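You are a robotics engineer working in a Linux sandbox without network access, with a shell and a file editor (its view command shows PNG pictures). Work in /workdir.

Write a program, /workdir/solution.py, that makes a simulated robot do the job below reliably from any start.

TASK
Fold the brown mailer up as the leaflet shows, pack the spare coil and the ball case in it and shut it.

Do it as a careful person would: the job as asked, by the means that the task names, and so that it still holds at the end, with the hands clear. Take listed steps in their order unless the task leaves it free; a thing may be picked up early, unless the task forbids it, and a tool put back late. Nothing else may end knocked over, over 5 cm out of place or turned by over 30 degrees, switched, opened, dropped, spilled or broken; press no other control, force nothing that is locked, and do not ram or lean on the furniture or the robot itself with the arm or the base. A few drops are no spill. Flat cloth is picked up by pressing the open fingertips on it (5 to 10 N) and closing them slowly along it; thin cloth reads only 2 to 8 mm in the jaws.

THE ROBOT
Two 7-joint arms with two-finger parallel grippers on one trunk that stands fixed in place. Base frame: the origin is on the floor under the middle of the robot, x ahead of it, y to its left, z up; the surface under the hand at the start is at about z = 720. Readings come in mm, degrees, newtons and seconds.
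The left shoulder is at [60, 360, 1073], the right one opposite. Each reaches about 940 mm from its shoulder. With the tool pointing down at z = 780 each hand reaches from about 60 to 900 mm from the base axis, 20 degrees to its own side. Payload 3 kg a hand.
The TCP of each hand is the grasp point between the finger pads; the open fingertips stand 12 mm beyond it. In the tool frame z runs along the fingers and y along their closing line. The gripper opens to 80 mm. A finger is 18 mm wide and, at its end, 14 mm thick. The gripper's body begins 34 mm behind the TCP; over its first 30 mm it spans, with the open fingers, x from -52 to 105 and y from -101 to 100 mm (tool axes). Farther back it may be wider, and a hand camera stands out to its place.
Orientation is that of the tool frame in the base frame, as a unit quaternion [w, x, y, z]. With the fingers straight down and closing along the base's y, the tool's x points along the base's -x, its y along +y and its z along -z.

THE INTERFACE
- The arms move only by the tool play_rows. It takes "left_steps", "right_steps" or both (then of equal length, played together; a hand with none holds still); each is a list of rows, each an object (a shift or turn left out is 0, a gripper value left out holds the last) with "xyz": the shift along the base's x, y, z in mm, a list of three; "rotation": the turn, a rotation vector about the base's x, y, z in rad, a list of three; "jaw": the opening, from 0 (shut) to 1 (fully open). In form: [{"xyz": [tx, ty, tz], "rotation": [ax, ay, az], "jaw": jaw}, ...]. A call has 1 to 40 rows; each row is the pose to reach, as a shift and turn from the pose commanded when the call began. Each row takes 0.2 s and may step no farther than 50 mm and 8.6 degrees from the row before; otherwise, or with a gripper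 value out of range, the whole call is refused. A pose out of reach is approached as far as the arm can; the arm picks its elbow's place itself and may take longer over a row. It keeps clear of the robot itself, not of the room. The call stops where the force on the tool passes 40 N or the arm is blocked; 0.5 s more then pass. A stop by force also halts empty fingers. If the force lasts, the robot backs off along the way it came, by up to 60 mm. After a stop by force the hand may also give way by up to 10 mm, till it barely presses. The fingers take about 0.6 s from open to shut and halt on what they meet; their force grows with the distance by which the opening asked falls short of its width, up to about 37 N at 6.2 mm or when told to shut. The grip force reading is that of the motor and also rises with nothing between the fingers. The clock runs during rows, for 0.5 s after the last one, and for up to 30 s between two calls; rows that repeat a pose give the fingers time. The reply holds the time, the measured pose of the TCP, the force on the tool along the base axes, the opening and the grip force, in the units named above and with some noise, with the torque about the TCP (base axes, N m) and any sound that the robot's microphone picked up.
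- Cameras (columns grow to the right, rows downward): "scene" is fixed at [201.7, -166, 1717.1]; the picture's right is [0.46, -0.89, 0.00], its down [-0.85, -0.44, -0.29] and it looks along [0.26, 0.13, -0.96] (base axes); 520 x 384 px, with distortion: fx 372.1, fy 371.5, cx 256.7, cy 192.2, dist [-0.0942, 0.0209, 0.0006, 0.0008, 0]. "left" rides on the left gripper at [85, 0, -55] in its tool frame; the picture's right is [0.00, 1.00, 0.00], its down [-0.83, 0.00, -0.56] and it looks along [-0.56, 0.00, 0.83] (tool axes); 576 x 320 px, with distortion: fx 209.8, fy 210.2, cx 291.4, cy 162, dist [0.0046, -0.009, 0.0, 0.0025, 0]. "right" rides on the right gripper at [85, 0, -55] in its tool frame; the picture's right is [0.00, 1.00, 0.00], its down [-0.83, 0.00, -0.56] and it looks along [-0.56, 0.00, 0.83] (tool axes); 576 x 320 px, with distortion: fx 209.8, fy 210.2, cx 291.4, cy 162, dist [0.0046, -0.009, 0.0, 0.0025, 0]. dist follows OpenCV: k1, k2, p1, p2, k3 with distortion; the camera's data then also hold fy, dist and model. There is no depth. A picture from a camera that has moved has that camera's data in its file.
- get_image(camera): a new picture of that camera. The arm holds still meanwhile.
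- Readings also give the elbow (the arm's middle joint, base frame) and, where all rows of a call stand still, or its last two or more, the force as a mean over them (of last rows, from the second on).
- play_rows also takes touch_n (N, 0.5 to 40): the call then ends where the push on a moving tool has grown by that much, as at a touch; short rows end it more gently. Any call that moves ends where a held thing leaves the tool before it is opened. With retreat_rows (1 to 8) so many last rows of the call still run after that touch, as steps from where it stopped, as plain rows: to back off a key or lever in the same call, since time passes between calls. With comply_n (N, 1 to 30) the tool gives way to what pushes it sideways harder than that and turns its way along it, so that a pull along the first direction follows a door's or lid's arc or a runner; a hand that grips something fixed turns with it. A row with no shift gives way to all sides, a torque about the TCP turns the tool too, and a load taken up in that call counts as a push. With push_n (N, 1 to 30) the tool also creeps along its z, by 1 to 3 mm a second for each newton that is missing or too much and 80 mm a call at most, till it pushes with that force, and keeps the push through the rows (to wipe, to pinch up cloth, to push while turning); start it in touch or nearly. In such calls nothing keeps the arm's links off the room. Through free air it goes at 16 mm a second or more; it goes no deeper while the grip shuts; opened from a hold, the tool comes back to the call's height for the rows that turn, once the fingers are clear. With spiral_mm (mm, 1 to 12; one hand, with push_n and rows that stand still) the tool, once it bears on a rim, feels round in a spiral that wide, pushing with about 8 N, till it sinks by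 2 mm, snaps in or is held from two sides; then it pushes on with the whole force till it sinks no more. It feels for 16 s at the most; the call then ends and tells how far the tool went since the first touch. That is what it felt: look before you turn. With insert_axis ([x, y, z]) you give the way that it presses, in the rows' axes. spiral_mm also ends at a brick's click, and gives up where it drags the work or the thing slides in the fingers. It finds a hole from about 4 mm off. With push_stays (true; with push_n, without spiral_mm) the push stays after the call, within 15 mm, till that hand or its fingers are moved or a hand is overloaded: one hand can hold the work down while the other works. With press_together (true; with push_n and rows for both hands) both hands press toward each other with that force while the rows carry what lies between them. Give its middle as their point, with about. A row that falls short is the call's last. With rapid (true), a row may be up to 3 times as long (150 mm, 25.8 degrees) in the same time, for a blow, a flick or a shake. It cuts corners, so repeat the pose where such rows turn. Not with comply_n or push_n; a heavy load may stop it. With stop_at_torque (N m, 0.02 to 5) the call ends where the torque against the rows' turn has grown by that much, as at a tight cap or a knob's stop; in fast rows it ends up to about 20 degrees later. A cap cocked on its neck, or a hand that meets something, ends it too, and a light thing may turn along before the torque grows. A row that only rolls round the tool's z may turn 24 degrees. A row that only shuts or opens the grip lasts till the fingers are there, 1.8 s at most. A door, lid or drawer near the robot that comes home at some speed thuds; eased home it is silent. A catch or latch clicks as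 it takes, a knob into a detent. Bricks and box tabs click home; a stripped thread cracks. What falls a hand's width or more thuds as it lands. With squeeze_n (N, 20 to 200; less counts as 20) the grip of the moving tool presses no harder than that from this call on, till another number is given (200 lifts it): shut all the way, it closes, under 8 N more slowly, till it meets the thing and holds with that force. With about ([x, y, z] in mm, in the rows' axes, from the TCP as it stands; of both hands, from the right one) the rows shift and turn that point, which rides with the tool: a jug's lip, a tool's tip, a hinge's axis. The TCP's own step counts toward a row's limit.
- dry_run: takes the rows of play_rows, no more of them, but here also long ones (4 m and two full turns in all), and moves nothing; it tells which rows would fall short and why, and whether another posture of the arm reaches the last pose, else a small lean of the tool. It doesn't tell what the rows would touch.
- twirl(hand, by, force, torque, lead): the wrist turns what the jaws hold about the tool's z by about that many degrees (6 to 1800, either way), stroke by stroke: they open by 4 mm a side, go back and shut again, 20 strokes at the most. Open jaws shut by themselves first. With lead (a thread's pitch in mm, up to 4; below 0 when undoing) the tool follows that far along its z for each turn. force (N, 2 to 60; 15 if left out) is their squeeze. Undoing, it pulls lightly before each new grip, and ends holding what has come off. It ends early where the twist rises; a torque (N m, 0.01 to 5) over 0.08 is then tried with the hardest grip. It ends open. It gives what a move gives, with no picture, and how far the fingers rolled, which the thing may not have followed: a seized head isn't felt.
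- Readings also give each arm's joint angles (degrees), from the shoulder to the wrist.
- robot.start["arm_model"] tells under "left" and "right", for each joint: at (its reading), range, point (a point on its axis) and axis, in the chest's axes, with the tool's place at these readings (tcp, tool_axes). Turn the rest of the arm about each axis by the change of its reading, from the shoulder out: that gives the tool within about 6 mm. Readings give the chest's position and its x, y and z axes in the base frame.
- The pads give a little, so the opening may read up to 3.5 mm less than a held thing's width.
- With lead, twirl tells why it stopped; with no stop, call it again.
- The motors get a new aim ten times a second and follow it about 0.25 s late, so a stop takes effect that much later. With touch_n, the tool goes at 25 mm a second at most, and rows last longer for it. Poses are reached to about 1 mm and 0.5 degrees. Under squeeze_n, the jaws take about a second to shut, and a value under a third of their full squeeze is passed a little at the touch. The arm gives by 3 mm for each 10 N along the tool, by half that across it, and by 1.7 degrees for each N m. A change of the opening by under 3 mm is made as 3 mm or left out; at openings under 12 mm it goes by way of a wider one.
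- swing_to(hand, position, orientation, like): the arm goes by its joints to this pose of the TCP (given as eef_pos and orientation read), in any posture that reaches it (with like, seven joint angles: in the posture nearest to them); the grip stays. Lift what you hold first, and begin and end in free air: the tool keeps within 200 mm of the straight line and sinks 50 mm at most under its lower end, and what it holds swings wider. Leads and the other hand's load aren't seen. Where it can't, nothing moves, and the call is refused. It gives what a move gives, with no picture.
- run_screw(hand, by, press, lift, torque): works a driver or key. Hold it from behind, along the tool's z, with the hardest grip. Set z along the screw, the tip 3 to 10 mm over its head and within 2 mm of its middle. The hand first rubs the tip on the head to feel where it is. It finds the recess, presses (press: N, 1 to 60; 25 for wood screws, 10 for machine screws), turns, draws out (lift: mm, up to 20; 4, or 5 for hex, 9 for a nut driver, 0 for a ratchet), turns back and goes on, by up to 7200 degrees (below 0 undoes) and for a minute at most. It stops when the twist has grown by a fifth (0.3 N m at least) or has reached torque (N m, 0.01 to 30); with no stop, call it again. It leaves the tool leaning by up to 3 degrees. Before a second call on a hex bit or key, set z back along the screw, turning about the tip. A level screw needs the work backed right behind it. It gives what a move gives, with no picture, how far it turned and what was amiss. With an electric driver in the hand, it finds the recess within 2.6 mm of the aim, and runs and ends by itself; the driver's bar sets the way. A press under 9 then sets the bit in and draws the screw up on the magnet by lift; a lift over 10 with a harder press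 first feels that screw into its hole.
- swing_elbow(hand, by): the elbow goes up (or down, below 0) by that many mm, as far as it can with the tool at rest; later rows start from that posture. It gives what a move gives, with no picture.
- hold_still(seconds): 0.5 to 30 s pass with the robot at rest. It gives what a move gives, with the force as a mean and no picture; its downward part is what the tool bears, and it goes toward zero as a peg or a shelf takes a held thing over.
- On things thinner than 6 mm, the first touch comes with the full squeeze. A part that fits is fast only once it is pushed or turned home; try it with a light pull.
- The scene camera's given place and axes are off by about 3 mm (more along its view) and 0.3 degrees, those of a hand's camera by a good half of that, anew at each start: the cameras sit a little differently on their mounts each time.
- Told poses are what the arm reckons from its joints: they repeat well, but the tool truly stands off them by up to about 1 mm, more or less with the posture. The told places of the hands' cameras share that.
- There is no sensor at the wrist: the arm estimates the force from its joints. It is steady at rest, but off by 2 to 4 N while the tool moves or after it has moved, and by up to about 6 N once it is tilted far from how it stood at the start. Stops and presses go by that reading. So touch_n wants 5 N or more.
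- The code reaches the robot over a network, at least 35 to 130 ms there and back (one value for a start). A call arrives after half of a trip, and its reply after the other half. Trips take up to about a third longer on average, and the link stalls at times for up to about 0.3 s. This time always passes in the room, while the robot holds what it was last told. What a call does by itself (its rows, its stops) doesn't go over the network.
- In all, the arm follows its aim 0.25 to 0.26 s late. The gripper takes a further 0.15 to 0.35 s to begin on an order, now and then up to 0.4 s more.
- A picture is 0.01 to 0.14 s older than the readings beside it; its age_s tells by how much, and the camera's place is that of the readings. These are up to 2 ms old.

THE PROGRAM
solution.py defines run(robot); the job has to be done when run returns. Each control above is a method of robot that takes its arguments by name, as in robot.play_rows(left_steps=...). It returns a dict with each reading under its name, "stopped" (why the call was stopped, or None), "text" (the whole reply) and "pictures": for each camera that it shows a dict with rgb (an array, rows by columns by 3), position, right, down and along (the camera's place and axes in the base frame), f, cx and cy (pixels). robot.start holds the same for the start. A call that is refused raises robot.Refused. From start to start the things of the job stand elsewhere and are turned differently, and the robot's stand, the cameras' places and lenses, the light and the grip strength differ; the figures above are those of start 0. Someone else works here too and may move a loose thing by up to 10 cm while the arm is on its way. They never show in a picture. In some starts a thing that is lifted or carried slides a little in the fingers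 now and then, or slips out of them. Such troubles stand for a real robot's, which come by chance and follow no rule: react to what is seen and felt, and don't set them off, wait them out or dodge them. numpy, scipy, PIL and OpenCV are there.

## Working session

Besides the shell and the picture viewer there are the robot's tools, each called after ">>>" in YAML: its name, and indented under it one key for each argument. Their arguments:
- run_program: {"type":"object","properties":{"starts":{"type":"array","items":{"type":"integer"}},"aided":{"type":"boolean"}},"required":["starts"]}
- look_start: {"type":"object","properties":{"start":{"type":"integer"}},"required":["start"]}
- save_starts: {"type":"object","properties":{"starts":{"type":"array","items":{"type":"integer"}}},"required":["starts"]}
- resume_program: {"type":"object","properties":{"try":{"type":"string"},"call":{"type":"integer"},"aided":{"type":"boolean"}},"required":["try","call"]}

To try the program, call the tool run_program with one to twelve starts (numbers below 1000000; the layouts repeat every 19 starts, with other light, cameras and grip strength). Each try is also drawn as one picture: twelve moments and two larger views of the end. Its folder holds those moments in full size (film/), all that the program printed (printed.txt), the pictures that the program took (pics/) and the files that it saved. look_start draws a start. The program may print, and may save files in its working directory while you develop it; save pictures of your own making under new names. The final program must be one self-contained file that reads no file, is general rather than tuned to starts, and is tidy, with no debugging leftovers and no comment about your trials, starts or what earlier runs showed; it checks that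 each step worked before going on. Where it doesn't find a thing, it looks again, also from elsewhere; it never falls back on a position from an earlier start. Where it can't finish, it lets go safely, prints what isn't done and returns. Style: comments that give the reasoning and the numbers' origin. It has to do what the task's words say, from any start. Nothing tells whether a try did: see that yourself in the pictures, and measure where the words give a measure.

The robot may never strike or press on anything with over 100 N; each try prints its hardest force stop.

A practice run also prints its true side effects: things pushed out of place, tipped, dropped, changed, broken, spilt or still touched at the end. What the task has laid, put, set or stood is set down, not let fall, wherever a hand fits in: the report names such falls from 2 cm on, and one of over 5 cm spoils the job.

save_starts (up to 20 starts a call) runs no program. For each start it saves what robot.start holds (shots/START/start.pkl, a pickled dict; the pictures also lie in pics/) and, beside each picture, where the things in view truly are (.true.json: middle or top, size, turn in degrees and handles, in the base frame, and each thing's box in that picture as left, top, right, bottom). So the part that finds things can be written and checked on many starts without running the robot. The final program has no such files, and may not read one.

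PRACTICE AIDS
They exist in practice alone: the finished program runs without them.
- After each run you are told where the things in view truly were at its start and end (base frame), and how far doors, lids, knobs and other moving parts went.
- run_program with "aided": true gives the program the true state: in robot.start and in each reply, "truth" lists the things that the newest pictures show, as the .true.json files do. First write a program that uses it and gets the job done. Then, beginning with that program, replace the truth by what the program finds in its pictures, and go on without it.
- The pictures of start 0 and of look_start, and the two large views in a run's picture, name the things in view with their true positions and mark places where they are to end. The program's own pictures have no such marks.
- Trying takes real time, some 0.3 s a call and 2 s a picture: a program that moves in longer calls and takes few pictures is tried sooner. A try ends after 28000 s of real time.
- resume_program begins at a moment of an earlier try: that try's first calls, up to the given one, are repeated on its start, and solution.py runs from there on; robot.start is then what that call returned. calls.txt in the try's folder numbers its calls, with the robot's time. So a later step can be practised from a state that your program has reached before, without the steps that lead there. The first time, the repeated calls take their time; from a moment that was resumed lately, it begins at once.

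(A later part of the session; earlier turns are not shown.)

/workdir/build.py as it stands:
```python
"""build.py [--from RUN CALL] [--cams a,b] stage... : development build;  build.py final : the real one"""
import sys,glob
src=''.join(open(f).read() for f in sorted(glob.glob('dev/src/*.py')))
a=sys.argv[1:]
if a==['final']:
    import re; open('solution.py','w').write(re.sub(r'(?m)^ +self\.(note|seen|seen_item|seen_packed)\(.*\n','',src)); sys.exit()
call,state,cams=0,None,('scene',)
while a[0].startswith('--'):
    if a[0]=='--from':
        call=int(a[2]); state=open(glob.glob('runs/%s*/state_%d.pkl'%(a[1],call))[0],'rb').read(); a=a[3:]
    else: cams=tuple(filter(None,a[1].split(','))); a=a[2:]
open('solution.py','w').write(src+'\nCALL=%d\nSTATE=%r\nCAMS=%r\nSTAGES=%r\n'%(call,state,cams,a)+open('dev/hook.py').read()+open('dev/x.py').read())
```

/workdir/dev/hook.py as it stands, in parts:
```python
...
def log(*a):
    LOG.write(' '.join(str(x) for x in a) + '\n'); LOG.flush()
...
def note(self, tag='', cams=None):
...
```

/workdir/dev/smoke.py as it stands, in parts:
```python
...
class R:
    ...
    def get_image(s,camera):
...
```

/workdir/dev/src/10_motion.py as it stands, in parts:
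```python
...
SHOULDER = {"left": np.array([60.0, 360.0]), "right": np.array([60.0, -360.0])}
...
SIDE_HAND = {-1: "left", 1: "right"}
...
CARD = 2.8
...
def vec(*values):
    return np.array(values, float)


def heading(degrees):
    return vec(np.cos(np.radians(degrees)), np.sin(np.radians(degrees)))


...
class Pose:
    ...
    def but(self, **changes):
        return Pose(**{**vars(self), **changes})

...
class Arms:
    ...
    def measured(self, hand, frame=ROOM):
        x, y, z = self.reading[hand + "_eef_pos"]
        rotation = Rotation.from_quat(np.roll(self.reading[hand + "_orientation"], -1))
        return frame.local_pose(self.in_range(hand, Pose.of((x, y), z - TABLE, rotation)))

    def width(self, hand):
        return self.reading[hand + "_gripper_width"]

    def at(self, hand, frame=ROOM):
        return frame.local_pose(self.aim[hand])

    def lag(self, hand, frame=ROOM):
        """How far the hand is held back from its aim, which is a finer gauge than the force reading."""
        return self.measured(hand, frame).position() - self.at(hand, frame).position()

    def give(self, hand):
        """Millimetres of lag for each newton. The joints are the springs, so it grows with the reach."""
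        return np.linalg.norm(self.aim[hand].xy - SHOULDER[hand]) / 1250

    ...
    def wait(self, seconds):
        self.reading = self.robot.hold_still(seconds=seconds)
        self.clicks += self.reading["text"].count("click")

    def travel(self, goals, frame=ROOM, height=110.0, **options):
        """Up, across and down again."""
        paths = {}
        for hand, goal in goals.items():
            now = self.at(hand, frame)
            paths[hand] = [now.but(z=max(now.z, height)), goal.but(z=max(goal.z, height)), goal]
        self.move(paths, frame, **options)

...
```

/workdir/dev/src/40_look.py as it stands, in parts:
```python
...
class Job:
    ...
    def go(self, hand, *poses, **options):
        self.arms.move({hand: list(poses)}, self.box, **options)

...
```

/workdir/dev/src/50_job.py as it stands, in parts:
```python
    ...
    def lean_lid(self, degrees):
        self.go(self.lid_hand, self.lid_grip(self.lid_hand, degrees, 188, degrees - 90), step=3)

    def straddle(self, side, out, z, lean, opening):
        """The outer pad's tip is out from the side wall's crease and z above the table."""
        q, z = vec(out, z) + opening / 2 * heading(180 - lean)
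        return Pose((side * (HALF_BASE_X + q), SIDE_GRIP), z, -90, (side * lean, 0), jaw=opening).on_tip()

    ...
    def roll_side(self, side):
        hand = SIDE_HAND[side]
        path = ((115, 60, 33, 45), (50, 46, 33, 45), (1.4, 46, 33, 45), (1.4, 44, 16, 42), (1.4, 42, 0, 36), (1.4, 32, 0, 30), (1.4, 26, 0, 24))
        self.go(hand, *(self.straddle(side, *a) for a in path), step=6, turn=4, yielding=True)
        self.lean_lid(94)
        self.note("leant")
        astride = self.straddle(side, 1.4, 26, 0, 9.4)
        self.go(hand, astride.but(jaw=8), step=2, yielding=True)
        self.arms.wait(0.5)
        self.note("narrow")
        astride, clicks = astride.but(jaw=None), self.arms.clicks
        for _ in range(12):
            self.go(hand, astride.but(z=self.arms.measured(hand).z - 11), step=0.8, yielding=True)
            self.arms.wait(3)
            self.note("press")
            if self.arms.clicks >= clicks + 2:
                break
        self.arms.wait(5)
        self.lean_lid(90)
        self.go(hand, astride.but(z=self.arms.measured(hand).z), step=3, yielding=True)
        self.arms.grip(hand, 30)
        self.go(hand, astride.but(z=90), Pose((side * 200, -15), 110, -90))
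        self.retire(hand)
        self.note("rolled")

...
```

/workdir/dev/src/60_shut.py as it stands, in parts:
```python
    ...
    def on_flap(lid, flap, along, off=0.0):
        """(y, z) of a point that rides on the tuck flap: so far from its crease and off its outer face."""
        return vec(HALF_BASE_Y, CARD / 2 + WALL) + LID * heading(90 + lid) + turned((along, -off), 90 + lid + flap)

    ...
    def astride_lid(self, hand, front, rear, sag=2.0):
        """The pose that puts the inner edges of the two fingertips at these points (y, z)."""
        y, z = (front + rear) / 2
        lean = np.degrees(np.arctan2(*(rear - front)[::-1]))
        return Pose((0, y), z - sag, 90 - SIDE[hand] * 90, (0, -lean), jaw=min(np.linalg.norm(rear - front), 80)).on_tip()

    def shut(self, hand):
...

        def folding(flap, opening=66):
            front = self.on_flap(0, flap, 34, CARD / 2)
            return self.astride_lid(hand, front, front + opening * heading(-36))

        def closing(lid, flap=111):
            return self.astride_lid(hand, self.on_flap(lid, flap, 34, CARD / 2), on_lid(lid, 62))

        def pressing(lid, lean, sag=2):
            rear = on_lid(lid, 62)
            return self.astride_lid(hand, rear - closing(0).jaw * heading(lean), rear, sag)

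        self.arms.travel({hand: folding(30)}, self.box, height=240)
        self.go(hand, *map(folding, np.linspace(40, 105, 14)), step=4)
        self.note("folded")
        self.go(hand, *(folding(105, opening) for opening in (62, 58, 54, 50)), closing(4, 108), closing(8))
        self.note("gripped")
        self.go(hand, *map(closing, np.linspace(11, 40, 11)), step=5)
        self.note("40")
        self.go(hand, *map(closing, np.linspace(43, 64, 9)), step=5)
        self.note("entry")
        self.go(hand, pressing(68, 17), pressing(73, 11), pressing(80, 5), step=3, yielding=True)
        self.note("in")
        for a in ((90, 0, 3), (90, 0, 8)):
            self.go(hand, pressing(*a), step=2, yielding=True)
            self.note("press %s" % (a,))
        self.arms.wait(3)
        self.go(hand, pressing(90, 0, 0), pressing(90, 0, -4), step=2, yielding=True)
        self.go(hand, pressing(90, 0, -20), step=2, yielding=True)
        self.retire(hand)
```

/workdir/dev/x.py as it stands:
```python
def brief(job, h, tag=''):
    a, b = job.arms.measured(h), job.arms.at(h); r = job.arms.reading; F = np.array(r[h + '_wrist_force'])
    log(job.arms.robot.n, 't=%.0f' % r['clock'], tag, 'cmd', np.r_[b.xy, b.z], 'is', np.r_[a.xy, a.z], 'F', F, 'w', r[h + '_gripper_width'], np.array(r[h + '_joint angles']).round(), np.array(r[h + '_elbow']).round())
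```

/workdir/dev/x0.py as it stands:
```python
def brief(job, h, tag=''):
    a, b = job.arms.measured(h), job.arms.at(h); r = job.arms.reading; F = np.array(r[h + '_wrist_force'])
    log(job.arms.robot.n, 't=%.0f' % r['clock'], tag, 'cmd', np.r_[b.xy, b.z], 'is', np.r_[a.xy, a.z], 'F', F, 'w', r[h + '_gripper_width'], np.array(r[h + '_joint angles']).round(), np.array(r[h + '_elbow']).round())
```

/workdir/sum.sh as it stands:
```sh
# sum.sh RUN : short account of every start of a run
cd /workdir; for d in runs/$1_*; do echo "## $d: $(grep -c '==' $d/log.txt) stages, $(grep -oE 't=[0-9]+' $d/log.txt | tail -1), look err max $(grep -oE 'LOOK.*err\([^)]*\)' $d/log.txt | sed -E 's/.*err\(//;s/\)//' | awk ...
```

```bash
cd /workdir; sh sum.sh 077 | cut -c1-220
```

```text
## runs/077_start19: 10 stages, t=921, look err max 5.8 3.1 0.8, looks 26, presses 4
   ! 245 ['stopped in row 4 (left hand): the held thing left the tool; the commanded pose is now the measured one']
   ! 256 ['heard: click, click', 'stopped in row 8 (left hand): the held thing left the tool; the commanded pose is now the measured one']
   ! 309 ['heard: click, click']
350 PACKED case 0.62 [27.9  2.4 12.   0. ]
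371 PACKED coil 0.72 [-24.   -4.7  12.    0. ]
   ! 452 ['stopped in row 2 (left hand): the held thing left the tool; the commanded pose is now the measured one']
453 t=835 trouble: stopped in row 2 (left hand): the held thing left the tool; the commanded pose is now the measured one: box(-3 2 0) l=45 || l(0 -14 117) e(0 0 0) F(-1 1 3) w45 | 
TROUBLE it did not work in 3 tries
511 t=921 trouble: box(-2 0 0) l=54 tf=56 || 
508 t=921 LOOK 1.00 (481 20 -92) l=55/54 tf=52/56
## runs/077_start20: 11 stages, t=60, look err max 3.2 2.7 0.5, looks 25, presses 4
   ! 106 ['stopped in row 3 (left hand): the force on the tool passed its limit at 40 N']
   ! 260 ['stopped in row 4 (left hand): the held thing left the tool; the commanded pose is now the measured one']
   ! 271 ['heard: click, click']
   ! 322 ['heard: click, click']
363 PACKED case 0.68 [28.8 -0.2 12.   0. ]
384 PACKED coil 0.72 [-23.4   3.3  12.    0. ]
   ! 467 ['stopped in row 3 (left hand): the held thing left the tool; the commanded pose is now the measured one']
483 t=880 LOOK 0.93 (504 27 -91) err(2.0 2.0 -0.5) l=89/92 tf=90/88 lwt=60/80 liw=85/100
## runs/077_start32: 11 stages, t=1047, look err max 3.0 2.7 0.8, looks 26, presses 26
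   ! 106 ['stopped in row 3 (left hand): the force on the tool passed its limit at 40 N']
   ! 260 ['stopped in row 4 (left hand): the held thing left the tool; the commanded pose is now the measured one']
   ! 346 ['stopped in row 4 (right hand): the held thing left the tool; the commanded pose is now the measured one']
   ! 410 ['heard: click, click']
451 PACKED case 0.65 [28.2 -1.6 12.   0. ]
472 PACKED coil 0.72 [-23.8   0.6  12.    0. ]
   ! 555 ['stopped in row 4 (left hand): the held thing left the tool; the commanded pose is now the measured one']
571 t=1047 LOOK 1.00 (546 31 -92) err(1.8 -1.3 0.5) l=87/92 tf=90/88
## runs/077_start36: 11 stages, t=1007, look err max 2.8 3.6 0.8, looks 28, presses 12
   ! 66 ['stopped in row 3 (left hand): the force on the tool passed its limit at 40 N']
90 t=154 trouble: the flap slipped off the finger: box(1 9 0)  || l(20 98 17) e(1 6 9) F(0 5 18) w50 | r(26 -119 38) e(0 0 0) F(0 1 0) w0 | 
   ! 301 ['stopped in row 4 (left hand): the held thing left the tool; the commanded pose is now the measured one']
   ! 312 ['heard: click, click']
   ! 387 ['heard: click, click']
428 PACKED case 0.72 [27.5  0.4 12.   0. ]
449 PACKED coil 0.72 [-24.5   0.5  12.    0. ]
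546 t=1007 LOOK 1.00 (447 32 -90) err(-0.5 2.7 0.3) l=90/92 tf=90/88
```

```bash
cd /workdir; awk '$1>=425' runs/077_start19/log.txt | grep -v '^==' | cut -c1-200 | head -40; echo; grep -v '^==' runs/077_start32/log.txt | awk '$1>=195 && $1<=420' | grep -v ' press: box([-0-9 ]*)  ||' | cut -c1-200
```

```text
426 t=790 LOOK 0.95 (468 18 -93) err(-3.0 2.7 0.8) lw=89/93 rw=93/90
431 t=797 lid taken: box(-3 3 1)  || l(0 54 199) e(0 1 5) F(-4 -1 10) w3 | 
434 t=811 flap over: box(-2 5 1) l=5 tf=83 || l(1 18 166) e(1 0 3) F(-1 0 9) w3 | 
442 t=822 flap: box(-3 8 1) tf=47 || 
444 t=822 LOOK 1.00 (474 18 -92) err(-2.8 2.2 0.4) tf=46/47
447 t=828 folded: box(-3 2 0) tf=101 || l(0 53 147) e(0 0 2) F(0 -2 6) w67 | 
449 t=831 gripped: box(-3 2 0) l=14 tf=110 || l(0 33 146) e(0 0 2) F(-2 -1 4) w44 | 
451 t=834 40: box(-3 2 0) bw=91 l=40 || l(0 -9 122) e(0 0 1) F(-1 1 5) w45 | 
453 t=835 trouble: stopped in row 2 (left hand): the held thing left the tool; the commanded pose is now the measured one: box(-3 2 0) l=45 || l(0 -14 117) e(0 0 0) F(-1 1 3) w45 | 
460 t=848 LOOK 1.00 (475 20 -92) err(-2.0 0.7 -0.2) l=23/21 tf=59/64
463 t=855 folded: box(-2 1 0) l=21 tf=64 || l(0 53 146) e(0 0 0) F(-1 1 1) w66 | 
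465 t=858 gripped: box(-2 1 0) l=29 || l(1 33 145) e(1 0 1) F(-1 0 0) w43 | 
467 t=860 40: box(-2 1 0) l=61 || l(0 -8 122) e(0 0 1) F(-1 1 2) w43 | 
469 t=863 entry: box(-2 2 0) l=85 tf=54 || l(0 -28 92) e(0 0 1) F(-2 2 6) w43 | 
471 t=864 in: box(-2 3 0) fw=91 l=82 tf=57 || l(0 -32 83) e(0 0 1) F(-1 -1 1) w46 | 
473 t=866 press (90, 0, 3): box(-2 3 0) l=86 tf=48 || l(0 -31 78) e(0 1 6) F(-3 -2 12) w45 | 
475 t=867 press (90, 0, 8): box(-2 3 0) tf=42 || l(0 -31 77) e(0 1 10) F(-6 -6 22) w45 | 
484 t=885 LOOK 1.00 (478 20 -92) err(-2.5 0.7 -0.0) l=54/53 tf=52/55
487 t=892 folded: box(-2 1 0) l=53 tf=55 || l(0 53 145) e(0 0 0) F(0 1 1) w66 | 
489 t=894 gripped: box(-2 1 0)  || l(0 34 144) e(0 1 -1) F(-1 2 0) w46 | 
491 t=897 40: box(-2 1 0) l=62 || l(0 -8 121) e(0 1 0) F(-3 -1 2) w46 | 
493 t=899 entry: l=85 || l(0 -28 92) e(0 0 0) F(-1 1 3) w45 | 
495 t=901 in:  || l(0 -31 82) e(0 0 0) F(-1 -2 2) w46 | 
497 t=902 press (90, 0, 3): tf=48 || l(0 -31 78) e(0 1 6) F(-4 -2 15) w45 | 
499 t=904 press (90, 0, 8): tf=42 || l(0 -30 78) e(0 2 10) F(-6 -6 23) w44 | 
508 t=921 LOOK 1.00 (481 20 -92) l=55/54 tf=52/56
TROUBLE it did not work in 3 tries
511 t=921 trouble: box(-2 0 0) l=54 tf=56 || 

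195 t=376 LOOK 1.01 (586 24 -91) err(2.3 0.2 -0.6) lfe=87/85
203 t=404 over: box(1 1 0) fw=81 rfe=143 || l(-144 27 16) e(-1 2 10) F(-1 -2 23) w50 | r(51 -30 40) e(4 3 2) F(8 2 6) w6 | 
207 t=409 front ear: box(1 0 -1) fw=88 rfe=85 || l(-144 27 16) e(-1 2 10) F(-1 -3 23) w50 | r(85 -10 110) e(0 -1 0) F(1 0 -1) w25 | 
214 t=418 LOOK 1.01 (586 25 -92) err(1.3 0.3 -0.4) rfe=87/85
219 t=429 cranked: box(-2 -3 1) bw=56 lbe=90 || l(-87 44 48) e(0 0 1) F(1 1 3) w3 | 
221 t=432 shifted: box(-2 -3 0)  || l(-87 44 48) e(0 0 1) F(0 2 2) w3 | 
225 t=437 lid pinched: box(-2 -4 0)  || l(-87 44 48) e(0 0 0) F(0 1 2) w3 | r(48 160 160) e(0 0 -1) F(1 0 1) w3 | 
230 t=446 let go: box(-1 -22 0) z4 tilt4 bw=39 lbe=86 l=6 tf=7 || l(-200 -15 130) e(0 0 0) F(2 2 1) w30 | r(49 160 152) e(1 1 0) F(0 1 3) w3 | 
234 t=450 LOOK 0.87 (537 21 -92) err(-0.5 -0.5 -0.4) bw=45/38
237 t=456 held: box(0 1 1) z5 tilt0 bw=44 low=-3 lwt=4 || l(-140 1 18) e(0 1 9) F(1 -1 24) w50 | r(49 181 151) e(-1 -1 -1) F(-2 -2 4) w3 | 
246 t=475 alone: box(-2 -1 0) bw=83 l=9 tf=-2 || r(49 57 194) e(1 1 5) F(3 1 14) w3 | 
247 t=475 LOOK 0.97 (537 26 -91) err(2.6 -0.4 -0.5) bw=85/83
254 t=498 raised: box(1 -1 -1) z1 tilt1 lbe=89 lfe=89 liw=23 low=89 lwt=-1 || l(-75 -16 104) e(0 -1 -1) F(-1 1 -2) w3 | r(53 57 194) e(0 1 5) F(1 2 13) w3 | 
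258 t=504 side: box(1 -1 -1) lbe=86 lfe=85 liw=39 low=49 || l(-191 -15 138) e(0 0 1) F(-1 1 1) w45 | r(52 56 194) e(-1 1 4) F(-1 2 13) w3 | 
264 t=520 leant: box(0 -4 -1) lbe=90 lfe=90 liw=130 low=90 lwt=26 l=17 tf=-8 || l(-78 -15 38) e(-1 0 0) F(-1 2 3) w24 | r(50 41 193) e(2 2 4) F(6 1 10) w3 | 
267 t=522 narrow: box(-3 -4 -1) liw=124 lwt=50 || l(-86 -15 38) e(-1 0 0) F(-1 0 1) w12 | r(48 40 192) e(0 1 4) F(1 2 12) w3 | 
270 t=529 press: box(-2 -4 -1) liw=119 lwt=59 || l(-87 -14 33) e(-2 1 6) F(-5 1 15) w10 | r(48 40 192) e(0 1 3) F(2 2 11) w3 | 
273 t=535 press: box(-2 -4 -1) liw=110 lwt=69 || l(-87 -13 32) e(-2 2 10) F(-6 -3 26) w10 | r(48 40 192) e(0 0 3) F(3 1 11) w3 | 
288 t=558 press: box(-1 -3 -1) l=14 || l(-86 -13 32) e(-1 2 11) F(-5 -1 26) w10 | r(49 40 192) e(1 1 3) F(4 1 11) w3 | 
312 t=597 rolled: box(-1 -3 0) z1 tilt1 bw=87 liw=99 lwt=80 l=5 tf=-1 || r(48 52 192) e(0 0 3) F(1 0 9) w3 | 
314 t=599 LOOK 1.00 (534 29 -91) err(1.9 1.0 -0.2) low=85/? lwt=85/80 liw=95/99
324 t=610 LOOK 1.00 (535 29 -91) err(2.4 -0.2 0.5)
329 t=617 lid taken: box(2 0 0) z1 tilt1  || l(-48 53 194) e(0 1 5) F(0 1 12) w3 | 
330 t=617 LOOK 0.98 (536 29 -92) err(2.0 -0.8 0.6)
337 t=640 raised: box(0 -2 0) z1 tilt1 rbe=90 rfe=90 riw=23 row=90 || l(-49 53 193) e(-1 1 5) F(-3 -1 11) w3 | r(75 -15 104) e(1 0 -1) F(0 2 -1) w3 | 
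341 t=646 side: box(0 -1 0) z2 tilt1 rbe=86 rfe=85 riw=41 row=48 || l(-49 53 193) e(-1 1 5) F(-4 0 11) w3 | r(191 -15 137) e(0 0 0) F(1 1 2) w45 | 
345 t=658 leant: box(0 -1 0) l=11 rbe=90 rfe=90 riw=138 row=90 rwt=17 tf=-8 || l(-50 40 192) e(-2 1 4) F(-4 2 8) w3 | r(77 -15 39) e(-1 0 1) F(-3 1 5) w25 | 
350 t=664 narrow: box(1 -2 1) riw=124 rwt=52 || l(-48 40 193) e(0 1 4) F(-2 2 10) w3 | r(85 -15 38) e(0 0 0) F(3 -3 1) w11 | 
353 t=671 press: box(1 -1 1) riw=120 rwt=58 || l(-48 40 193) e(0 1 4) F(-3 2 9) w3 | r(86 -13 33) e(1 2 6) F(6 -3 15) w10 | 
356 t=677 press: box(1 -1 1) riw=111 rwt=67 || l(-49 40 193) e(-1 1 4) F(-3 2 9) w3 | r(85 -13 32) e(0 2 10) F(7 -5 25) w11 | 
395 t=740 rolled: box(1 -1 0) z2 tilt2 l=6 riw=78 tf=-2 || l(-48 53 193) e(0 1 4) F(-1 1 9) w3 | 
397 t=741 LOOK 0.99 (537 29 -92) err(1.1 -1.6 0.2) row=51/? rwt=32/? riw=66/78
403 t=762 leant: box(-1 0 0) l=9 riw=109 rwt=52 tf=-7 || l(-50 41 192) e(-2 1 4) F(-5 2 8) w3 | r(78 -15 38) e(0 0 0) F(1 1 2) w23 | 
406 t=764 narrow: box(0 -1 0) riw=120 rwt=58 || l(-49 40 192) e(-1 1 4) F(-3 2 8) w3 | r(85 -15 38) e(0 0 0) F(-1 -1 1) w9 | 
409 t=772 press: box(0 -1 0) riw=114 rwt=65 || l(-49 40 192) e(-1 1 4) F(-3 2 8) w3 | r(85 -14 32) e(0 1 6) F(2 -2 14) w9 | 
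412 t=777 press: box(0 -1 0) riw=99 rwt=81 || l(-49 40 192) e(-1 1 4) F(-3 2 8) w3 | r(85 -13 31) e(0 2 9) F(5 -4 23) w10 | 
```

```bash
cd /workdir; python3 - <<'EOF'
import sys; sys.path.insert(0,'dev'); from ed import sub
sub('60_shut.py',("""        def folding(flap, opening=66):
            front = self.on_flap(0, flap, 34, CARD / 2)
            return self.astride_lid(hand, front, front + opening * heading(-36))
""","""        def folding(lid, flap, opening=66):
            front = self.on_flap(lid, flap, 34, CARD / 2)
            return self.astride_lid(hand, front, front + opening * heading(lid - 36))
"""),
("""        self.arms.travel({hand: folding(30)}, self.box, height=240)
        self.go(hand, *map(folding, np.linspace(40, 105, 14)), step=4)
        self.note("folded")
        self.go(hand, *(folding(105, opening) for opening in (62, 58, 54, 50)), closing(4, 108), closing(8))
        self.note("gripped")
        self.go(hand, *map(closing, np.linspace(11, 40, 11)), step=5)
        self.note("40")
        self.go(hand, *map(closing, np.linspace(43, 64, 9)), step=5)
        self.note("entry")
""","""        # A lid that has been down before hangs low. The front finger draws it up again, so the flap clears the front wall.
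        lid, flap = self.mailer["lid"], self.mailer["tuck flap"]
        up = min(lid, 38)
        self.arms.travel({hand: folding(lid, flap - 17)}, self.box, height=240)
        self.go(hand, *map(folding, np.linspace(lid, up, 14), np.linspace(flap - 7, 105, 14)), step=4)
        self.note("folded")
        self.go(hand, *(folding(up, 105, opening) for opening in (62, 58, 54, 50)), closing(up + 4, 108), yielding=True)
        self.note("gripped")
        self.go(hand, *map(closing, [*np.arange(up + 8, 62, 2.7), 64]), step=5, yielding=True)
        self.note("entry")
"""))
EOF
grep '^==' runs/077_start19/log.txt runs/077_start32/log.txt | tr '\n' ' '; cat > /tmp/b.py <<'EOF'
import pickle,zlib,sys
# clone.py RUN FROM TO : reuse a state for a later call
run,a,b=sys.argv[1:]
open(f'/workdir/runs/{run}/state_{b}.pkl','wb').write(open(f'/workdir/runs/{run}/state_{a}.pkl','rb').read())
EOF
cp /tmp/b.py dev/clone.py; cat >> dev/x0.py <<'EOF'
def here(job):
    job.arms.aim = {h: job.arms.measured(h) for h in SHOULDER}; job.arms.jaw = dict.fromkeys(SHOULDER)
EOF
cp dev/x0.py dev/x.py; python3 dev/clone.py 077_start19 426 484; python3 build.py --from 077_start19 484 'here(job); true_frame(job); job.mailer.update({"lid":54,"tuck flap":52}); job.look(); job.shut("left"); job.arms.wait(5); job.note("end")'
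```

```text
runs/077_start19/log.txt:== call 33 after 0 runs/077_start19/log.txt:== call 74 after 1 runs/077_start19/log.txt:== call 106 after 2 runs/077_start19/log.txt:== call 199 after 3 runs/077_start19/log.txt:== call 232 after 4 runs/077_start19/log.txt:== call 273 after 5 runs/077_start19/log.txt:== call 324 after 6 runs/077_start19/log.txt:== call 353 after 7 runs/077_start19/log.txt:== call 374 after 8 runs/077_start19/log.txt:== call 426 after 9 runs/077_start32/log.txt:== call 45 after 0 runs/077_start32/log.txt:== call 86 after 1 runs/077_start32/log.txt:== call 120 after 2 runs/077_start32/log.txt:== call 214 after 3 runs/077_start32/log.txt:== call 247 after 4 runs/077_start32/log.txt:== call 316 after 5 runs/077_start32/log.txt:== call 425 after 6 runs/077_start32/log.txt:== call 454 after 7 runs/077_start32/log.txt:== call 475 after 8 runs/077_start32/log.txt:== call 527 after 9 runs/077_start32/log.txt:== call 571 after 10 
```

>>> resume_program:
  try: "077_start19"
  call: 484
  aided: true

```text
start 19: the program ran to its end; ended at 919 s after 24 calls; force stops 0; side effects: none; picture: runs/078_start19/film.png
truly, at the start (base frame, mm): brown mailer middle [381.0, -62.0, 721.0], turned -98.0 degrees; spare coil middle [616.0, 227.0, 729.0], turned 70.0 degrees; brown mailer inside top [385.0, -62.0, 723.0], turned -98.0 degrees; ball case middle [493.0, -387.0, 729.0], turned -76.0 degrees; brown mailer right back ear middle [447.0, -179.0, 721.0], turned to 0.0 degrees (shut 90.0, open 0.0); brown mailer right lid wing middle [531.0, -182.0, 721.0], turned to 0.0 degrees (shut 90.0, open 0.0); brown mailer right inner wall middle [356.0, -246.0, 721.0], turned to 0.0 degrees (shut 90.0, open 0.0); brown mailer right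 wall top middle [361.0, -213.0, 721.0], turned to 0.0 degrees (shut 90.0, open 0.0); brown mailer right outer wall middle [365.0, -180.0, 721.0], turned to -0.0 degrees (shut 90.0, open 0.0); brown mailer left inner wall middle [405.0, 123.0, 721.0], turned to 0.0 degrees (shut 90.0, open 0.0); brown mailer left lid wing middle [557.0, 15.0, 721.0], turned to 0.0 degrees (shut 90.0, open 0.0); brown mailer left back ear middle [476.0, 35.0, 721.0], turned to 0.0 degrees (shut 90.0, open 0.0); brown mailer back wall middle [463.0, -72.0, 721.0], turned to -0.0 degrees (shut 90.0, open 0.0); brown mailer left wall top middle [401.0, 90.0, 721.0], turned to 0.0 degrees (shut 90.0, open 0.0); brown mailer lid middle [544.0, -83.0, 721.0], turned to -0.0 degrees (shut 90.0, open 0.0); brown mailer left outer wall middle [396.0, 56.0, 721.0], turned to -0.0 degrees (shut 90.0, open 0.0)
truly, at the end (base frame, mm): brown mailer middle [498.0, 21.0, 721.0], turned -92.0 degrees; spare coil middle [490.0, 43.0, 732.0], turned 105.0 degrees; brown mailer inside top [502.0, 21.0, 723.0], turned -92.0 degrees; ball case middle [496.0, -12.0, 732.0], turned 179.0 degrees; brown mailer left lid wing middle [497.0, 97.0, 794.0], turned to 92.8 degrees (shut 90.0, open 0.0); brown mailer right lid wing middle [492.0, -56.0, 793.0], turned to 89.8 degrees (shut 90.0, open 0.0); brown mailer left wall top middle [501.0, 106.0, 783.0], turned to 88.1 degrees (shut 90.0, open 0.0); brown mailer right wall top middle [495.0, -64.0, 783.0], turned to 81.4 degrees (shut 90.0, open 0.0); brown mailer tuck flap middle [440.0, 23.0, 834.0], turned to 49.6 degrees (shut 90.0, open 0.0); brown mailer left outer wall middle [501.0, 109.0, 752.0], turned to 89.6 degrees (shut 90.0, open 0.0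); brown mailer lid middle [507.0, 21.0, 812.0], turned to 53.8 degrees (shut 90.0, open 0.0); brown mailer right outer wall middle [495.0, -67.0, 752.0], turned to 89.6 degrees (shut 90.0, open 0.0); brown mailer back wall middle [550.0, 19.0, 752.0], turned to 91.2 degrees (shut 90.0, open 0.0); brown mailer front wall middle [446.0, 23.0, 752.0], turned to 90.8 degrees (shut 90.0, open 0.0); leaflet middle [806.0, -38.0, 853.0], turned -97.0 degrees
truly, parts that move: brown mailer right back ear turns from 90 (shut) to 0 (open) degrees: 0 at the start, 0 to 145.9 on the way, 89.5 at the end; brown mailer right lid wing turns from 90 (shut) to 0 (open) degrees: 0 at the start, 0 to 152.3 on the way, 89.8 at the end; brown mailer right inner wall turns from 90 (shut) to 0 (open) degrees: 0 at the start, 0 to 136.8 on the way, 97.7 at the end; brown mailer right wall top turns from 90 (shut) to 0 (open) degrees: 0 at the start, -0.6 to 83 on the way, 81.4 at the end; brown mailer right outer wall turns from 90 (shut) to 0 (open) degrees: -0 at the start, -0.1 to 90.5 on the way, 89.6 at the end; brown mailer left inner wall turns from 90 (shut) to 0 (open) degrees: 0 at the start, 0 to 131.6 on the way, 91.2 at the end; brown mailer left lid wing turns from 90 (shut) to 0 (open) degrees: 0 at the start, 0 to 156.5 on the way, 92.8 at the end; brown mailer left back ear turns from 90 (shut) to 0 (open) degrees: 0 at the start, 0 to 146.5 on the way, 89.5 at the end
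```

```bash
cd /workdir; cut -c1-200 runs/078_start19/log.txt
```

```text
487 t=885 LOOK 1.01 (478 20 -92) err(-2.5 1.4 0.0)
490 t=892 folded: box(-3 13 0) fw=91 l=54 tf=66 || l(0 0 128) e(0 -1 0) F(-1 0 2) w66 | 
492 t=894 gripped: box(-2 19 0)  || l(0 -12 120) e(0 -1 0) F(-2 1 2) w46 | 
494 t=896 entry: l=72 || l(0 -28 91) e(0 -1 0) F(-1 -1 1) w46 | 
496 t=898 in: l=83 tf=63 || l(0 -33 83) e(0 -1 0) F(0 1 3) w46 | 
498 t=900 press (90, 0, 3): l=86 tf=44 || l(0 -32 79) e(0 0 6) F(-2 -2 14) w45 | 
500 t=901 press (90, 0, 8): tf=36 || l(0 -32 78) e(0 0 10) F(-7 -4 25) w45 | 
508 t=919 end: box(-2 20 0) bw=91 l=54 tf=50 || 
== call 508 after here(job); true_frame(job); job.mailer.update({"lid":54,"tuck flap":52}); job.look(); job.shut("left"); job.arms.wait(5); job.note("end")
```

```bash
cd /workdir; python3 - <<'EOF'
import sys; sys.path.insert(0,'dev'); from ed import sub
sub('50_job.py',("astride.but(z=self.arms.measured(hand).z - 11), step=0.8","astride.but(z=self.arms.measured(hand).z - 34 * self.arms.give(hand)), step=0.8"),
("""            self.note("press")
""","""            self.note("press %d %.0f %.1f" % (self.arms.clicks, self.arms.reading[hand + "_finger_force"], self.arms.width(hand)))
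"""))
EOF
python3 build.py --from 077_start32 316 'job.hold_lid("left")' 'job.raise_side(1)' 'job.roll_side(1)'
```

```text
(no output)
```

>>> resume_program:
  try: "077_start32"
  call: 316
  aided: true

```text
start 32: the program ran to its end; ended at 740 s after 77 calls; force stops 1, the hardest at 40 N; side effects: spares flap is still touched; picture: runs/079_start32/film.png
truly, at the start (base frame, mm): brown mailer middle [593.0, 75.0, 721.0], turned -132.0 degrees; spare coil middle [721.0, 412.0, 729.0], turned -151.0 degrees; brown mailer inside top [596.0, 72.0, 723.0], turned -132.0 degrees; ball case middle [704.0, -171.0, 729.0], turned 99.0 degrees; brown mailer left front ear middle [604.0, 210.0, 721.0], turned to -0.0 degrees (shut 90.0, open 0.0); brown mailer left wall top middle [695.0, 189.0, 721.0], turned to 0.0 degrees (shut 90.0, open 0.0); brown mailer left outer wall middle [672.0, 164.0, 721.0], turned to -0.0 degrees (shut 90.0, open 0.0); brown mailer left inner wall middle [717.0, 214.0, 721.0], turned to 0.0 degrees (shut 90.0, open 0.0); brown mailer right lid wing middle [650.0, -109.0, 721.0], turned to 0.0 degrees (shut 90.0, open 0.0); brown mailer front wall middle [531.0, 130.0, 721.0], turned to 0.0 degrees (shut 90.0, open 0.0); brown mailer right back ear middle [582.0, -60.0, 721.0], turned to 0.0 degrees (shut 90.0, open 0.0); brown mailer right inner wall middle [469.0, -64.0, 721.0], turned to 0.0 degrees (shut 90.0, open 0.0); brown mailer right wall top middle [491.0, -39.0, 721.0], turned to 0.0 degrees (shut 90.0, open 0.0); brown mailer right outer wall middle [514.0, -14.0, 721.0], turned to -0.0 degrees (shut 90.0, open 0.0); brown mailer left back ear middle [726.0, 102.0, 721.0], turned to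 0.0 degrees (shut 90.0, open 0.0); brown mailer lid middle [716.0, -34.0, 721.0], turned to -0.0 degrees (shut 90.0, open 0.0)
truly, at the end (base frame, mm): brown mailer middle [536.0, 28.0, 723.0], turned -91.0 degrees; spare coil middle [721.0, 412.0, 729.0], turned -151.0 degrees; brown mailer inside top [540.0, 27.0, 724.0], turned -91.0 degrees; ball case middle [580.0, -318.0, 729.0], turned 99.0 degrees; brown mailer tuck flap middle [589.0, 26.0, 911.0], turned to -1.7 degrees (shut 90.0, open 0.0); brown mailer left lid wing middle [593.0, 125.0, 833.0], turned to 0.2 degrees (shut 90.0, open 0.0); brown mailer lid middle [591.0, 26.0, 833.0], turned to 5.3 degrees (shut 90.0, open 0.0); brown mailer left wall top middle [540.0, 113.0, 785.0], turned to 79.8 degrees (shut 90.0, open 0.0); brown mailer back wall middle [590.0, 26.0, 752.0], turned to 88.3 degrees (shut 90.0, open 0.0); brown mailer left inner wall middle [539.0, 109.0, 755.0], turned to 99.4 degrees (shut 90.0, open 0.0); brown mailer right lid wing middle [588.0, -73.0, 833.0], turned to 0.5 degrees (shut 90.0, open 0.0); brown mailer left outer wall middle [539.0, 116.0, 754.0], turned to 89.6 degrees (shut 90.0, open 0.0); brown mailer left front ear middle [509.0, 113.0, 754.0], turned to 89.5 degrees (shut 90.0, open 0.0); brown mailer front wall middle [484.0, 29.0, 755.0], turned to 88.6 degrees (shut 90.0, open 0.0); brown mailer right inner wall middle [536.0, -69.0, 784.0], turned to 78.1 degrees (shut 90.0, open 0.0); brown mailer right back ear middle [565.0, -60.0, 752.0], turned to 86.0 degrees (shut 90.0, open 0.0)
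truly, parts that move: brown mailer left front ear turns from 90 (shut) to 0 (open) degrees: -0 at the start, -29.7 to 142.8 on the way, 89.5 at the end; brown mailer left wall top turns from 90 (shut) to 0 (open) degrees: 0 at the start, -0.8 to 81.3 on the way, 79.8 at the end; brown mailer left outer wall turns from 90 (shut) to 0 (open) degrees: -0 at the start, -3.1 to 90.5 on the way, 89.6 at the end; brown mailer left inner wall turns from 90 (shut) to 0 (open) degrees: 0 at the start, 0 to 131.6 on the way, 99.4 at the end; brown mailer right lid wing turns from 90 (shut) to 0 (open) degrees: 0 at the start, 0 to 0.7 on the way, 0.5 at the end; brown mailer front wall turns from 90 (shut) to 0 (open) degrees: 0 at the start, 0 to 147.4 on the way, 88.6 at the end; brown mailer right back ear turns from 90 (shut) to 0 (open) degrees: 0 at the start, 0 to 145.3 on the way, 86 at the end; brown mailer right inner wall turns from 90 (shut) to 0 (open) degrees: 0 at the start, 0 to 138.8 on the way, 78.1 at the end
```

```bash
cd /workdir; cut -c1-200 runs/079_start32/log.txt
```

```text
324 t=610 LOOK 1.00 (535 29 -91) err(2.3 -0.2 0.4)
329 t=617 lid taken: box(2 0 0) z1 tilt1  || l(-48 53 193) e(0 1 4) F(-2 1 11) w3 | 
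330 t=617 LOOK 0.97 (536 29 -92) err(1.9 -0.8 0.6)
== call 330 after job.hold_lid("left")
337 t=640 raised: box(0 -1 0) z2 tilt1 rbe=90 rfe=90 riw=23 row=90 || l(-49 52 193) e(-1 1 5) F(-3 0 11) w3 | r(75 -15 104) e(1 0 -1) F(0 2 -2) w3 | 
341 t=646 side: box(1 -1 0) z2 tilt1 rbe=86 rfe=85 riw=41 row=49 || l(-49 53 193) e(-1 1 5) F(-2 0 11) w3 | r(192 -15 137) e(1 0 0) F(1 2 2) w45 | 
== call 341 after job.raise_side(1)
345 t=659 leant: box(1 0 1) l=11 rbe=90 rfe=90 riw=138 row=90 rwt=16 tf=-8 || l(-49 40 192) e(-1 1 3) F(-1 2 7) w3 | r(78 -15 38) e(0 0 0) F(-3 0 1) w26 | 
348 t=661 narrow: box(2 -1 1) riw=127 rwt=46 || l(-47 40 192) e(1 1 3) F(1 1 8) w3 | r(86 -15 38) e(1 0 0) F(-1 -2 0) w13 | 
351 t=670 press 0 7 10.4: box(2 -1 1) riw=110 rwt=69 || l(-48 40 192) e(0 1 3) F(-1 1 8) w3 | r(86 -13 32) e(1 2 9) F(7 -5 20) w10 | 
354 t=675 press 0 8 10.4: box(1 -1 1) l=8 || l(-49 40 192) e(-1 0 3) F(-2 1 7) w3 | r(86 -13 32) e(1 2 15) F(7 -6 34) w10 | 
357 t=680 press 0 8 10.4: box(1 0 1)  || l(-49 40 192) e(-1 0 3) F(-2 1 7) w3 | r(86 -12 32) e(1 3 15) F(8 -7 37) w10 | 
360 t=684 press 0 7 10.4: box(1 0 1)  || l(-49 40 192) e(-1 0 3) F(-2 1 7) w3 | r(86 -12 32) e(1 3 15) F(8 -8 35) w10 | 
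363 t=689 press 0 8 10.4: box(1 0 1)  || l(-49 40 192) e(-1 1 3) F(-2 1 7) w3 | r(85 -12 32) e(0 3 15) F(7 -4 32) w10 | 
366 t=694 press 0 7 10.1: box(1 0 1)  || l(-49 40 192) e(-1 1 3) F(-3 1 8) w3 | r(85 -12 32) e(0 3 15) F(7 -6 34) w10 | 
369 t=698 press 0 8 10.1: box(0 0 1)  || l(-50 40 192) e(-2 1 3) F(-3 1 8) w3 | r(85 -11 32) e(0 4 15) F(6 -6 33) w10 | 
372 t=703 press 0 8 10.1: box(0 1 1)  || l(-50 40 192) e(-2 1 3) F(-3 1 7) w3 | r(85 -11 32) e(0 4 15) F(6 -4 33) w10 | 
375 t=707 press 0 7 10.1: box(0 1 1)  || l(-50 40 192) e(-2 1 3) F(-3 1 7) w3 | r(85 -11 32) e(0 4 15) F(6 -4 32) w10 | 
378 t=712 press 0 6 10.1: box(0 1 1)  || l(-50 40 192) e(-2 1 3) F(-4 1 7) w3 | r(85 -11 32) e(0 4 15) F(6 -4 33) w10 | 
381 t=716 press 0 8 10.1: box(0 1 1)  || l(-50 40 192) e(-2 1 3) F(-4 1 8) w3 | r(85 -11 32) e(0 4 15) F(5 -4 33) w10 | 
384 t=721 press 0 7 10.1: box(0 1 1)  || l(-50 40 192) e(-2 1 3) F(-3 1 6) w3 | r(85 -11 32) e(0 4 15) F(5 -3 31) w10 | 
393 t=740 rolled: box(1 0 1) z2 tilt2 l=5 riw=78 tf=-2 || l(-48 53 192) e(0 0 3) F(0 1 8) w3 | 
== call 393 after job.roll_side(1)
```

```bash
cd /workdir; cat > dev/t_roll.py <<'EOF'
def exact(job, hand, tag):
    p = job.arms.robot; p.get_image(camera='scene'); r = job.arms.reading
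    a = [p.T.get(hand + n, {}).get('now', 0) for n in (' outer wall', ' wall top', ' inner wall')]; c = np.radians(np.cumsum(a))
    tip = 61 * vec(np.cos(c[0]), np.sin(c[0])) + 6.6 * vec(np.cos(c[1]), np.sin(c[1])) + 60.5 * vec(np.cos(c[2]), np.sin(c[2]))
    m = job.arms.measured(hand, job.box)
    log(p.n, 't=%.0f' % r['clock'], tag, a, 'tip', tip.round(2), 'fw/bw', p.T['front wall']['now'], p.T['back wall']['now'], 'z %.1f lag' % m.z, job.arms.lag(hand, job.box), 'grip %.0f w %.1f clicks %d' % (r[hand + '_finger_force'], r[hand + '_gripper_width'], job.arms.clicks))
def roll_in(self, side):
    hand = SIDE_HAND[side]
    path = ((115, 60, 33, 45), (50, 46, 33, 45), (1.4, 46, 33, 45), (1.4, 44, 16, 42), (1.4, 42, 0, 36), (1.4, 32, 0, 30), (1.4, 26, 0, 24))
    self.go(hand, *(self.straddle(side, *a) for a in path), step=6, turn=4, yielding=True)
    self.lean_lid(94)
def press(self, side, *plan):
    hand = SIDE_HAND[side]; astride = self.straddle(side, 1.4, 26, 0, 9.4).but(jaw=None)
    for kind, v in plan:
        if kind == 'j': self.go(hand, astride.but(z=self.arms.at(hand).z, jaw=v), step=2, yielding=True); self.arms.wait(1)
        elif kind == 'z': self.go(hand, astride.but(z=v), step=1, yielding=True); self.arms.wait(1)
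        else: self.go(hand, astride.but(z=self.arms.measured(hand).z - v * self.arms.give(hand)), step=0.8, yielding=True); self.arms.wait(2)
        exact(self, hand, '%s%s' % (kind, v))
EOF
cat dev/x0.py dev/t_roll.py > dev/x.py; python3 build.py --from 079_start32 341 'roll_in(job,1)' 'press(job,1,("j",8),("f",10),("f",15),("f",20),("f",30),("f",8),("j",4),("f",20),("f",30),("f",8),("j",0),("f",20),("f",30),("f",30))'
```

```text
(no output)
```

>>> resume_program:
  try: "079_start32"
  call: 341
  aided: true

```text
start 32: the program ran to its end; ended at 720 s after 45 calls; force stops 0; side effects: spares flap is still touched; spares right side is still touched; spares right inner is still touched; spares right roll is still touched; picture: runs/080_start32/film.png
truly, at the start (base frame, mm): brown mailer middle [593.0, 75.0, 721.0], turned -132.0 degrees; spare coil middle [721.0, 412.0, 729.0], turned -151.0 degrees; brown mailer inside top [596.0, 72.0, 723.0], turned -132.0 degrees; ball case middle [704.0, -171.0, 729.0], turned 99.0 degrees; brown mailer left front ear middle [604.0, 210.0, 721.0], turned to -0.0 degrees (shut 90.0, open 0.0); brown mailer left wall top middle [695.0, 189.0, 721.0], turned to 0.0 degrees (shut 90.0, open 0.0); brown mailer left outer wall middle [672.0, 164.0, 721.0], turned to -0.0 degrees (shut 90.0, open 0.0); brown mailer left inner wall middle [717.0, 214.0, 721.0], turned to 0.0 degrees (shut 90.0, open 0.0); brown mailer right lid wing middle [650.0, -109.0, 721.0], turned to 0.0 degrees (shut 90.0, open 0.0); brown mailer front wall middle [531.0, 130.0, 721.0], turned to 0.0 degrees (shut 90.0, open 0.0); brown mailer right back ear middle [582.0, -60.0, 721.0], turned to 0.0 degrees (shut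 90.0, open 0.0); brown mailer right inner wall middle [469.0, -64.0, 721.0], turned to 0.0 degrees (shut 90.0, open 0.0); brown mailer right wall top middle [491.0, -39.0, 721.0], turned to 0.0 degrees (shut 90.0, open 0.0); brown mailer right outer wall middle [514.0, -14.0, 721.0], turned to -0.0 degrees (shut 90.0, open 0.0); brown mailer left back ear middle [726.0, 102.0, 721.0], turned to 0.0 degrees (shut 90.0, open 0.0); brown mailer lid middle [716.0, -34.0, 721.0], turned to -0.0 degrees (shut 90.0, open 0.0)
truly, at the end (base frame, mm): brown mailer middle [537.0, 29.0, 721.0], turned -91.0 degrees; spare coil middle [721.0, 412.0, 729.0], turned -151.0 degrees; brown mailer inside top [541.0, 29.0, 723.0], turned -91.0 degrees; ball case middle [580.0, -318.0, 729.0], turned 99.0 degrees; brown mailer right outer wall middle [535.0, -59.0, 752.0], turned to 90.3 degrees (shut 90.0, open 0.0); brown mailer right inner wall middle [535.0, -53.0, 753.0], turned to 98.5 degrees (shut 90.0, open 0.0); brown mailer right front ear middle [505.0, -55.0, 751.0], turned to 89.8 degrees (shut 90.0, open 0.0); brown mailer right wall top middle [535.0, -56.0, 783.0], turned to 81.9 degrees (shut 90.0, open 0.0); brown mailer right back ear middle [564.0, -57.0, 750.0], turned to 89.8 degrees (shut 90.0, open 0.0); brown mailer tuck flap middle [576.0, 28.0, 910.0], turned to -6.8 degrees (shut 90.0, open 0.0); brown mailer front wall middle [484.0, 30.0, 752.0], turned to 89.5 degrees (shut 90.0, open 0.0); brown mailer left lid wing middle [585.0, 127.0, 833.0], turned to 0.2 degrees (shut 90.0, open 0.0); brown mailer lid middle [583.0, 28.0, 833.0], turned to 7.0 degrees (shut 90.0, open 0.0); brown mailer right lid wing middle [580.0, -72.0, 833.0], turned to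 0.5 degrees (shut 90.0, open 0.0); brown mailer back wall middle [589.0, 28.0, 752.0], turned to 90.3 degrees (shut 90.0, open 0.0); brown mailer left wall top middle [539.0, 114.0, 783.0], turned to 79.7 degrees (shut 90.0, open 0.0)
truly, parts that move: brown mailer left front ear turns from 90 (shut) to 0 (open) degrees: -0 at the start, -0 to 89.4 on the way, 89.4 at the end; brown mailer left wall top turns from 90 (shut) to 0 (open) degrees: 0 at the start, 0 to 80.1 on the way, 79.7 at the end; brown mailer left outer wall turns from 90 (shut) to 0 (open) degrees: -0 at the start, -0 to 89.6 on the way, 89.6 at the end; brown mailer left inner wall turns from 90 (shut) to 0 (open) degrees: 0 at the start, 0 to 99.2 on the way, 99.2 at the end; brown mailer right lid wing turns from 90 (shut) to 0 (open) degrees: 0 at the start, 0 to 0.6 on the way, 0.5 at the end; brown mailer front wall turns from 90 (shut) to 0 (open) degrees: 0 at the start, 0 to 89.5 on the way, 89.5 at the end; brown mailer right back ear turns from 90 (shut) to 0 (open) degrees: 0 at the start, 0 to 90 on the way, 89.8 at the end; brown mailer right inner wall turns from 90 (shut) to 0 (open) degrees: 0 at the start, 0 to 139 on the way, 98.5 at the end
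```

```bash
cd /workdir; cut -c1-200 runs/080_start32/log.txt
```

```text
== call 344 after roll_in(job,1)
347 t=662 j8 [90.5, 48.9, 125.2] tip [-11.2   5.1] fw/bw 88.4 87.4 z 37.6 lag [ 0.8  0.1 -0.4] grip 11 w 11.9 clicks 0
350 t=666 f10 [90.4, 57.7, 120.6] tip [-7.4  4. ] fw/bw 88.4 87.6 z 36.5 lag [1.7 0.4 3.3] grip 6 w 9.7 clicks 0
353 t=671 f15 [90.4, 59.9, 119.4] tip [-6.5  3.8] fw/bw 88.4 87.6 z 33.1 lag [1.7 1.1 3.2] grip 5 w 9.4 clicks 0
356 t=676 f20 [90.2, 67.3, 111.9] tip [-6.9  3. ] fw/bw 88.4 88.1 z 32.2 lag [1.2 1.6 7.9] grip 6 w 9.7 clicks 0
   ! 357 ['heard: click, click']
359 t=680 f30 [90.2, 81.1, 99.2] tip [-6.2  1.5] fw/bw 89.3 89.7 z 30.9 lag [ 1.1  1.9 11.9] grip 8 w 10.4 clicks 2
362 t=686 f8 [89.7, 81.5, 98.8] tip [-6.2  1.5] fw/bw 89.4 89.8 z 30.9 lag [1.5 1.9 3.5] grip 6 w 9.4 clicks 2
365 t=689 j4 [90.0, 81.5, 98.8] tip [-6.2  1.5] fw/bw 89.4 89.8 z 30.9 lag [1.3 1.9 3.5] grip 15 w 9.4 clicks 2
368 t=694 f20 [90.3, 81.5, 98.8] tip [-6.2  1.4] fw/bw 89.4 90.0 z 30.9 lag [1.  2.  8.8] grip 15 w 9.4 clicks 2
371 t=698 f30 [90.3, 81.6, 98.8] tip [-6.1  1.4] fw/bw 89.4 90.1 z 30.8 lag [ 0.8  2.2 13.1] grip 15 w 9.4 clicks 2
374 t=704 f8 [90.3, 81.6, 98.7] tip [-6.2  1.4] fw/bw 89.4 90.1 z 30.9 lag [0.7 2.2 3.6] grip 15 w 9.4 clicks 2
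377 t=707 j0 [90.2, 81.7, 98.7] tip [-6.1  1.4] fw/bw 89.4 90.1 z 30.9 lag [0.8 2.1 3.6] grip 23 w 9.4 clicks 2
380 t=712 f20 [90.3, 81.7, 98.7] tip [-6.1  1.4] fw/bw 89.4 90.2 z 30.6 lag [0.3 2.2 8.5] grip 23 w 9.4 clicks 2
383 t=716 f30 [90.3, 81.7, 98.6] tip [-6.2  1.4] fw/bw 89.4 90.2 z 30.6 lag [ 0.1  2.4 13.2] grip 23 w 9.4 clicks 2
386 t=720 f30 [90.3, 81.9, 98.5] tip [-6.1  1.4] fw/bw 89.5 90.2 z 30.6 lag [-0.1  2.5 13.2] grip 23 w 9.4 clicks 2
== call 386 after press(job,1,("j",8),("f",10),("f",15),("f",20),("f",30),("f",8),("j",4),("f",20),("f",30),("f",8),("j",0),("f",20),("f",30),("f",30))
```

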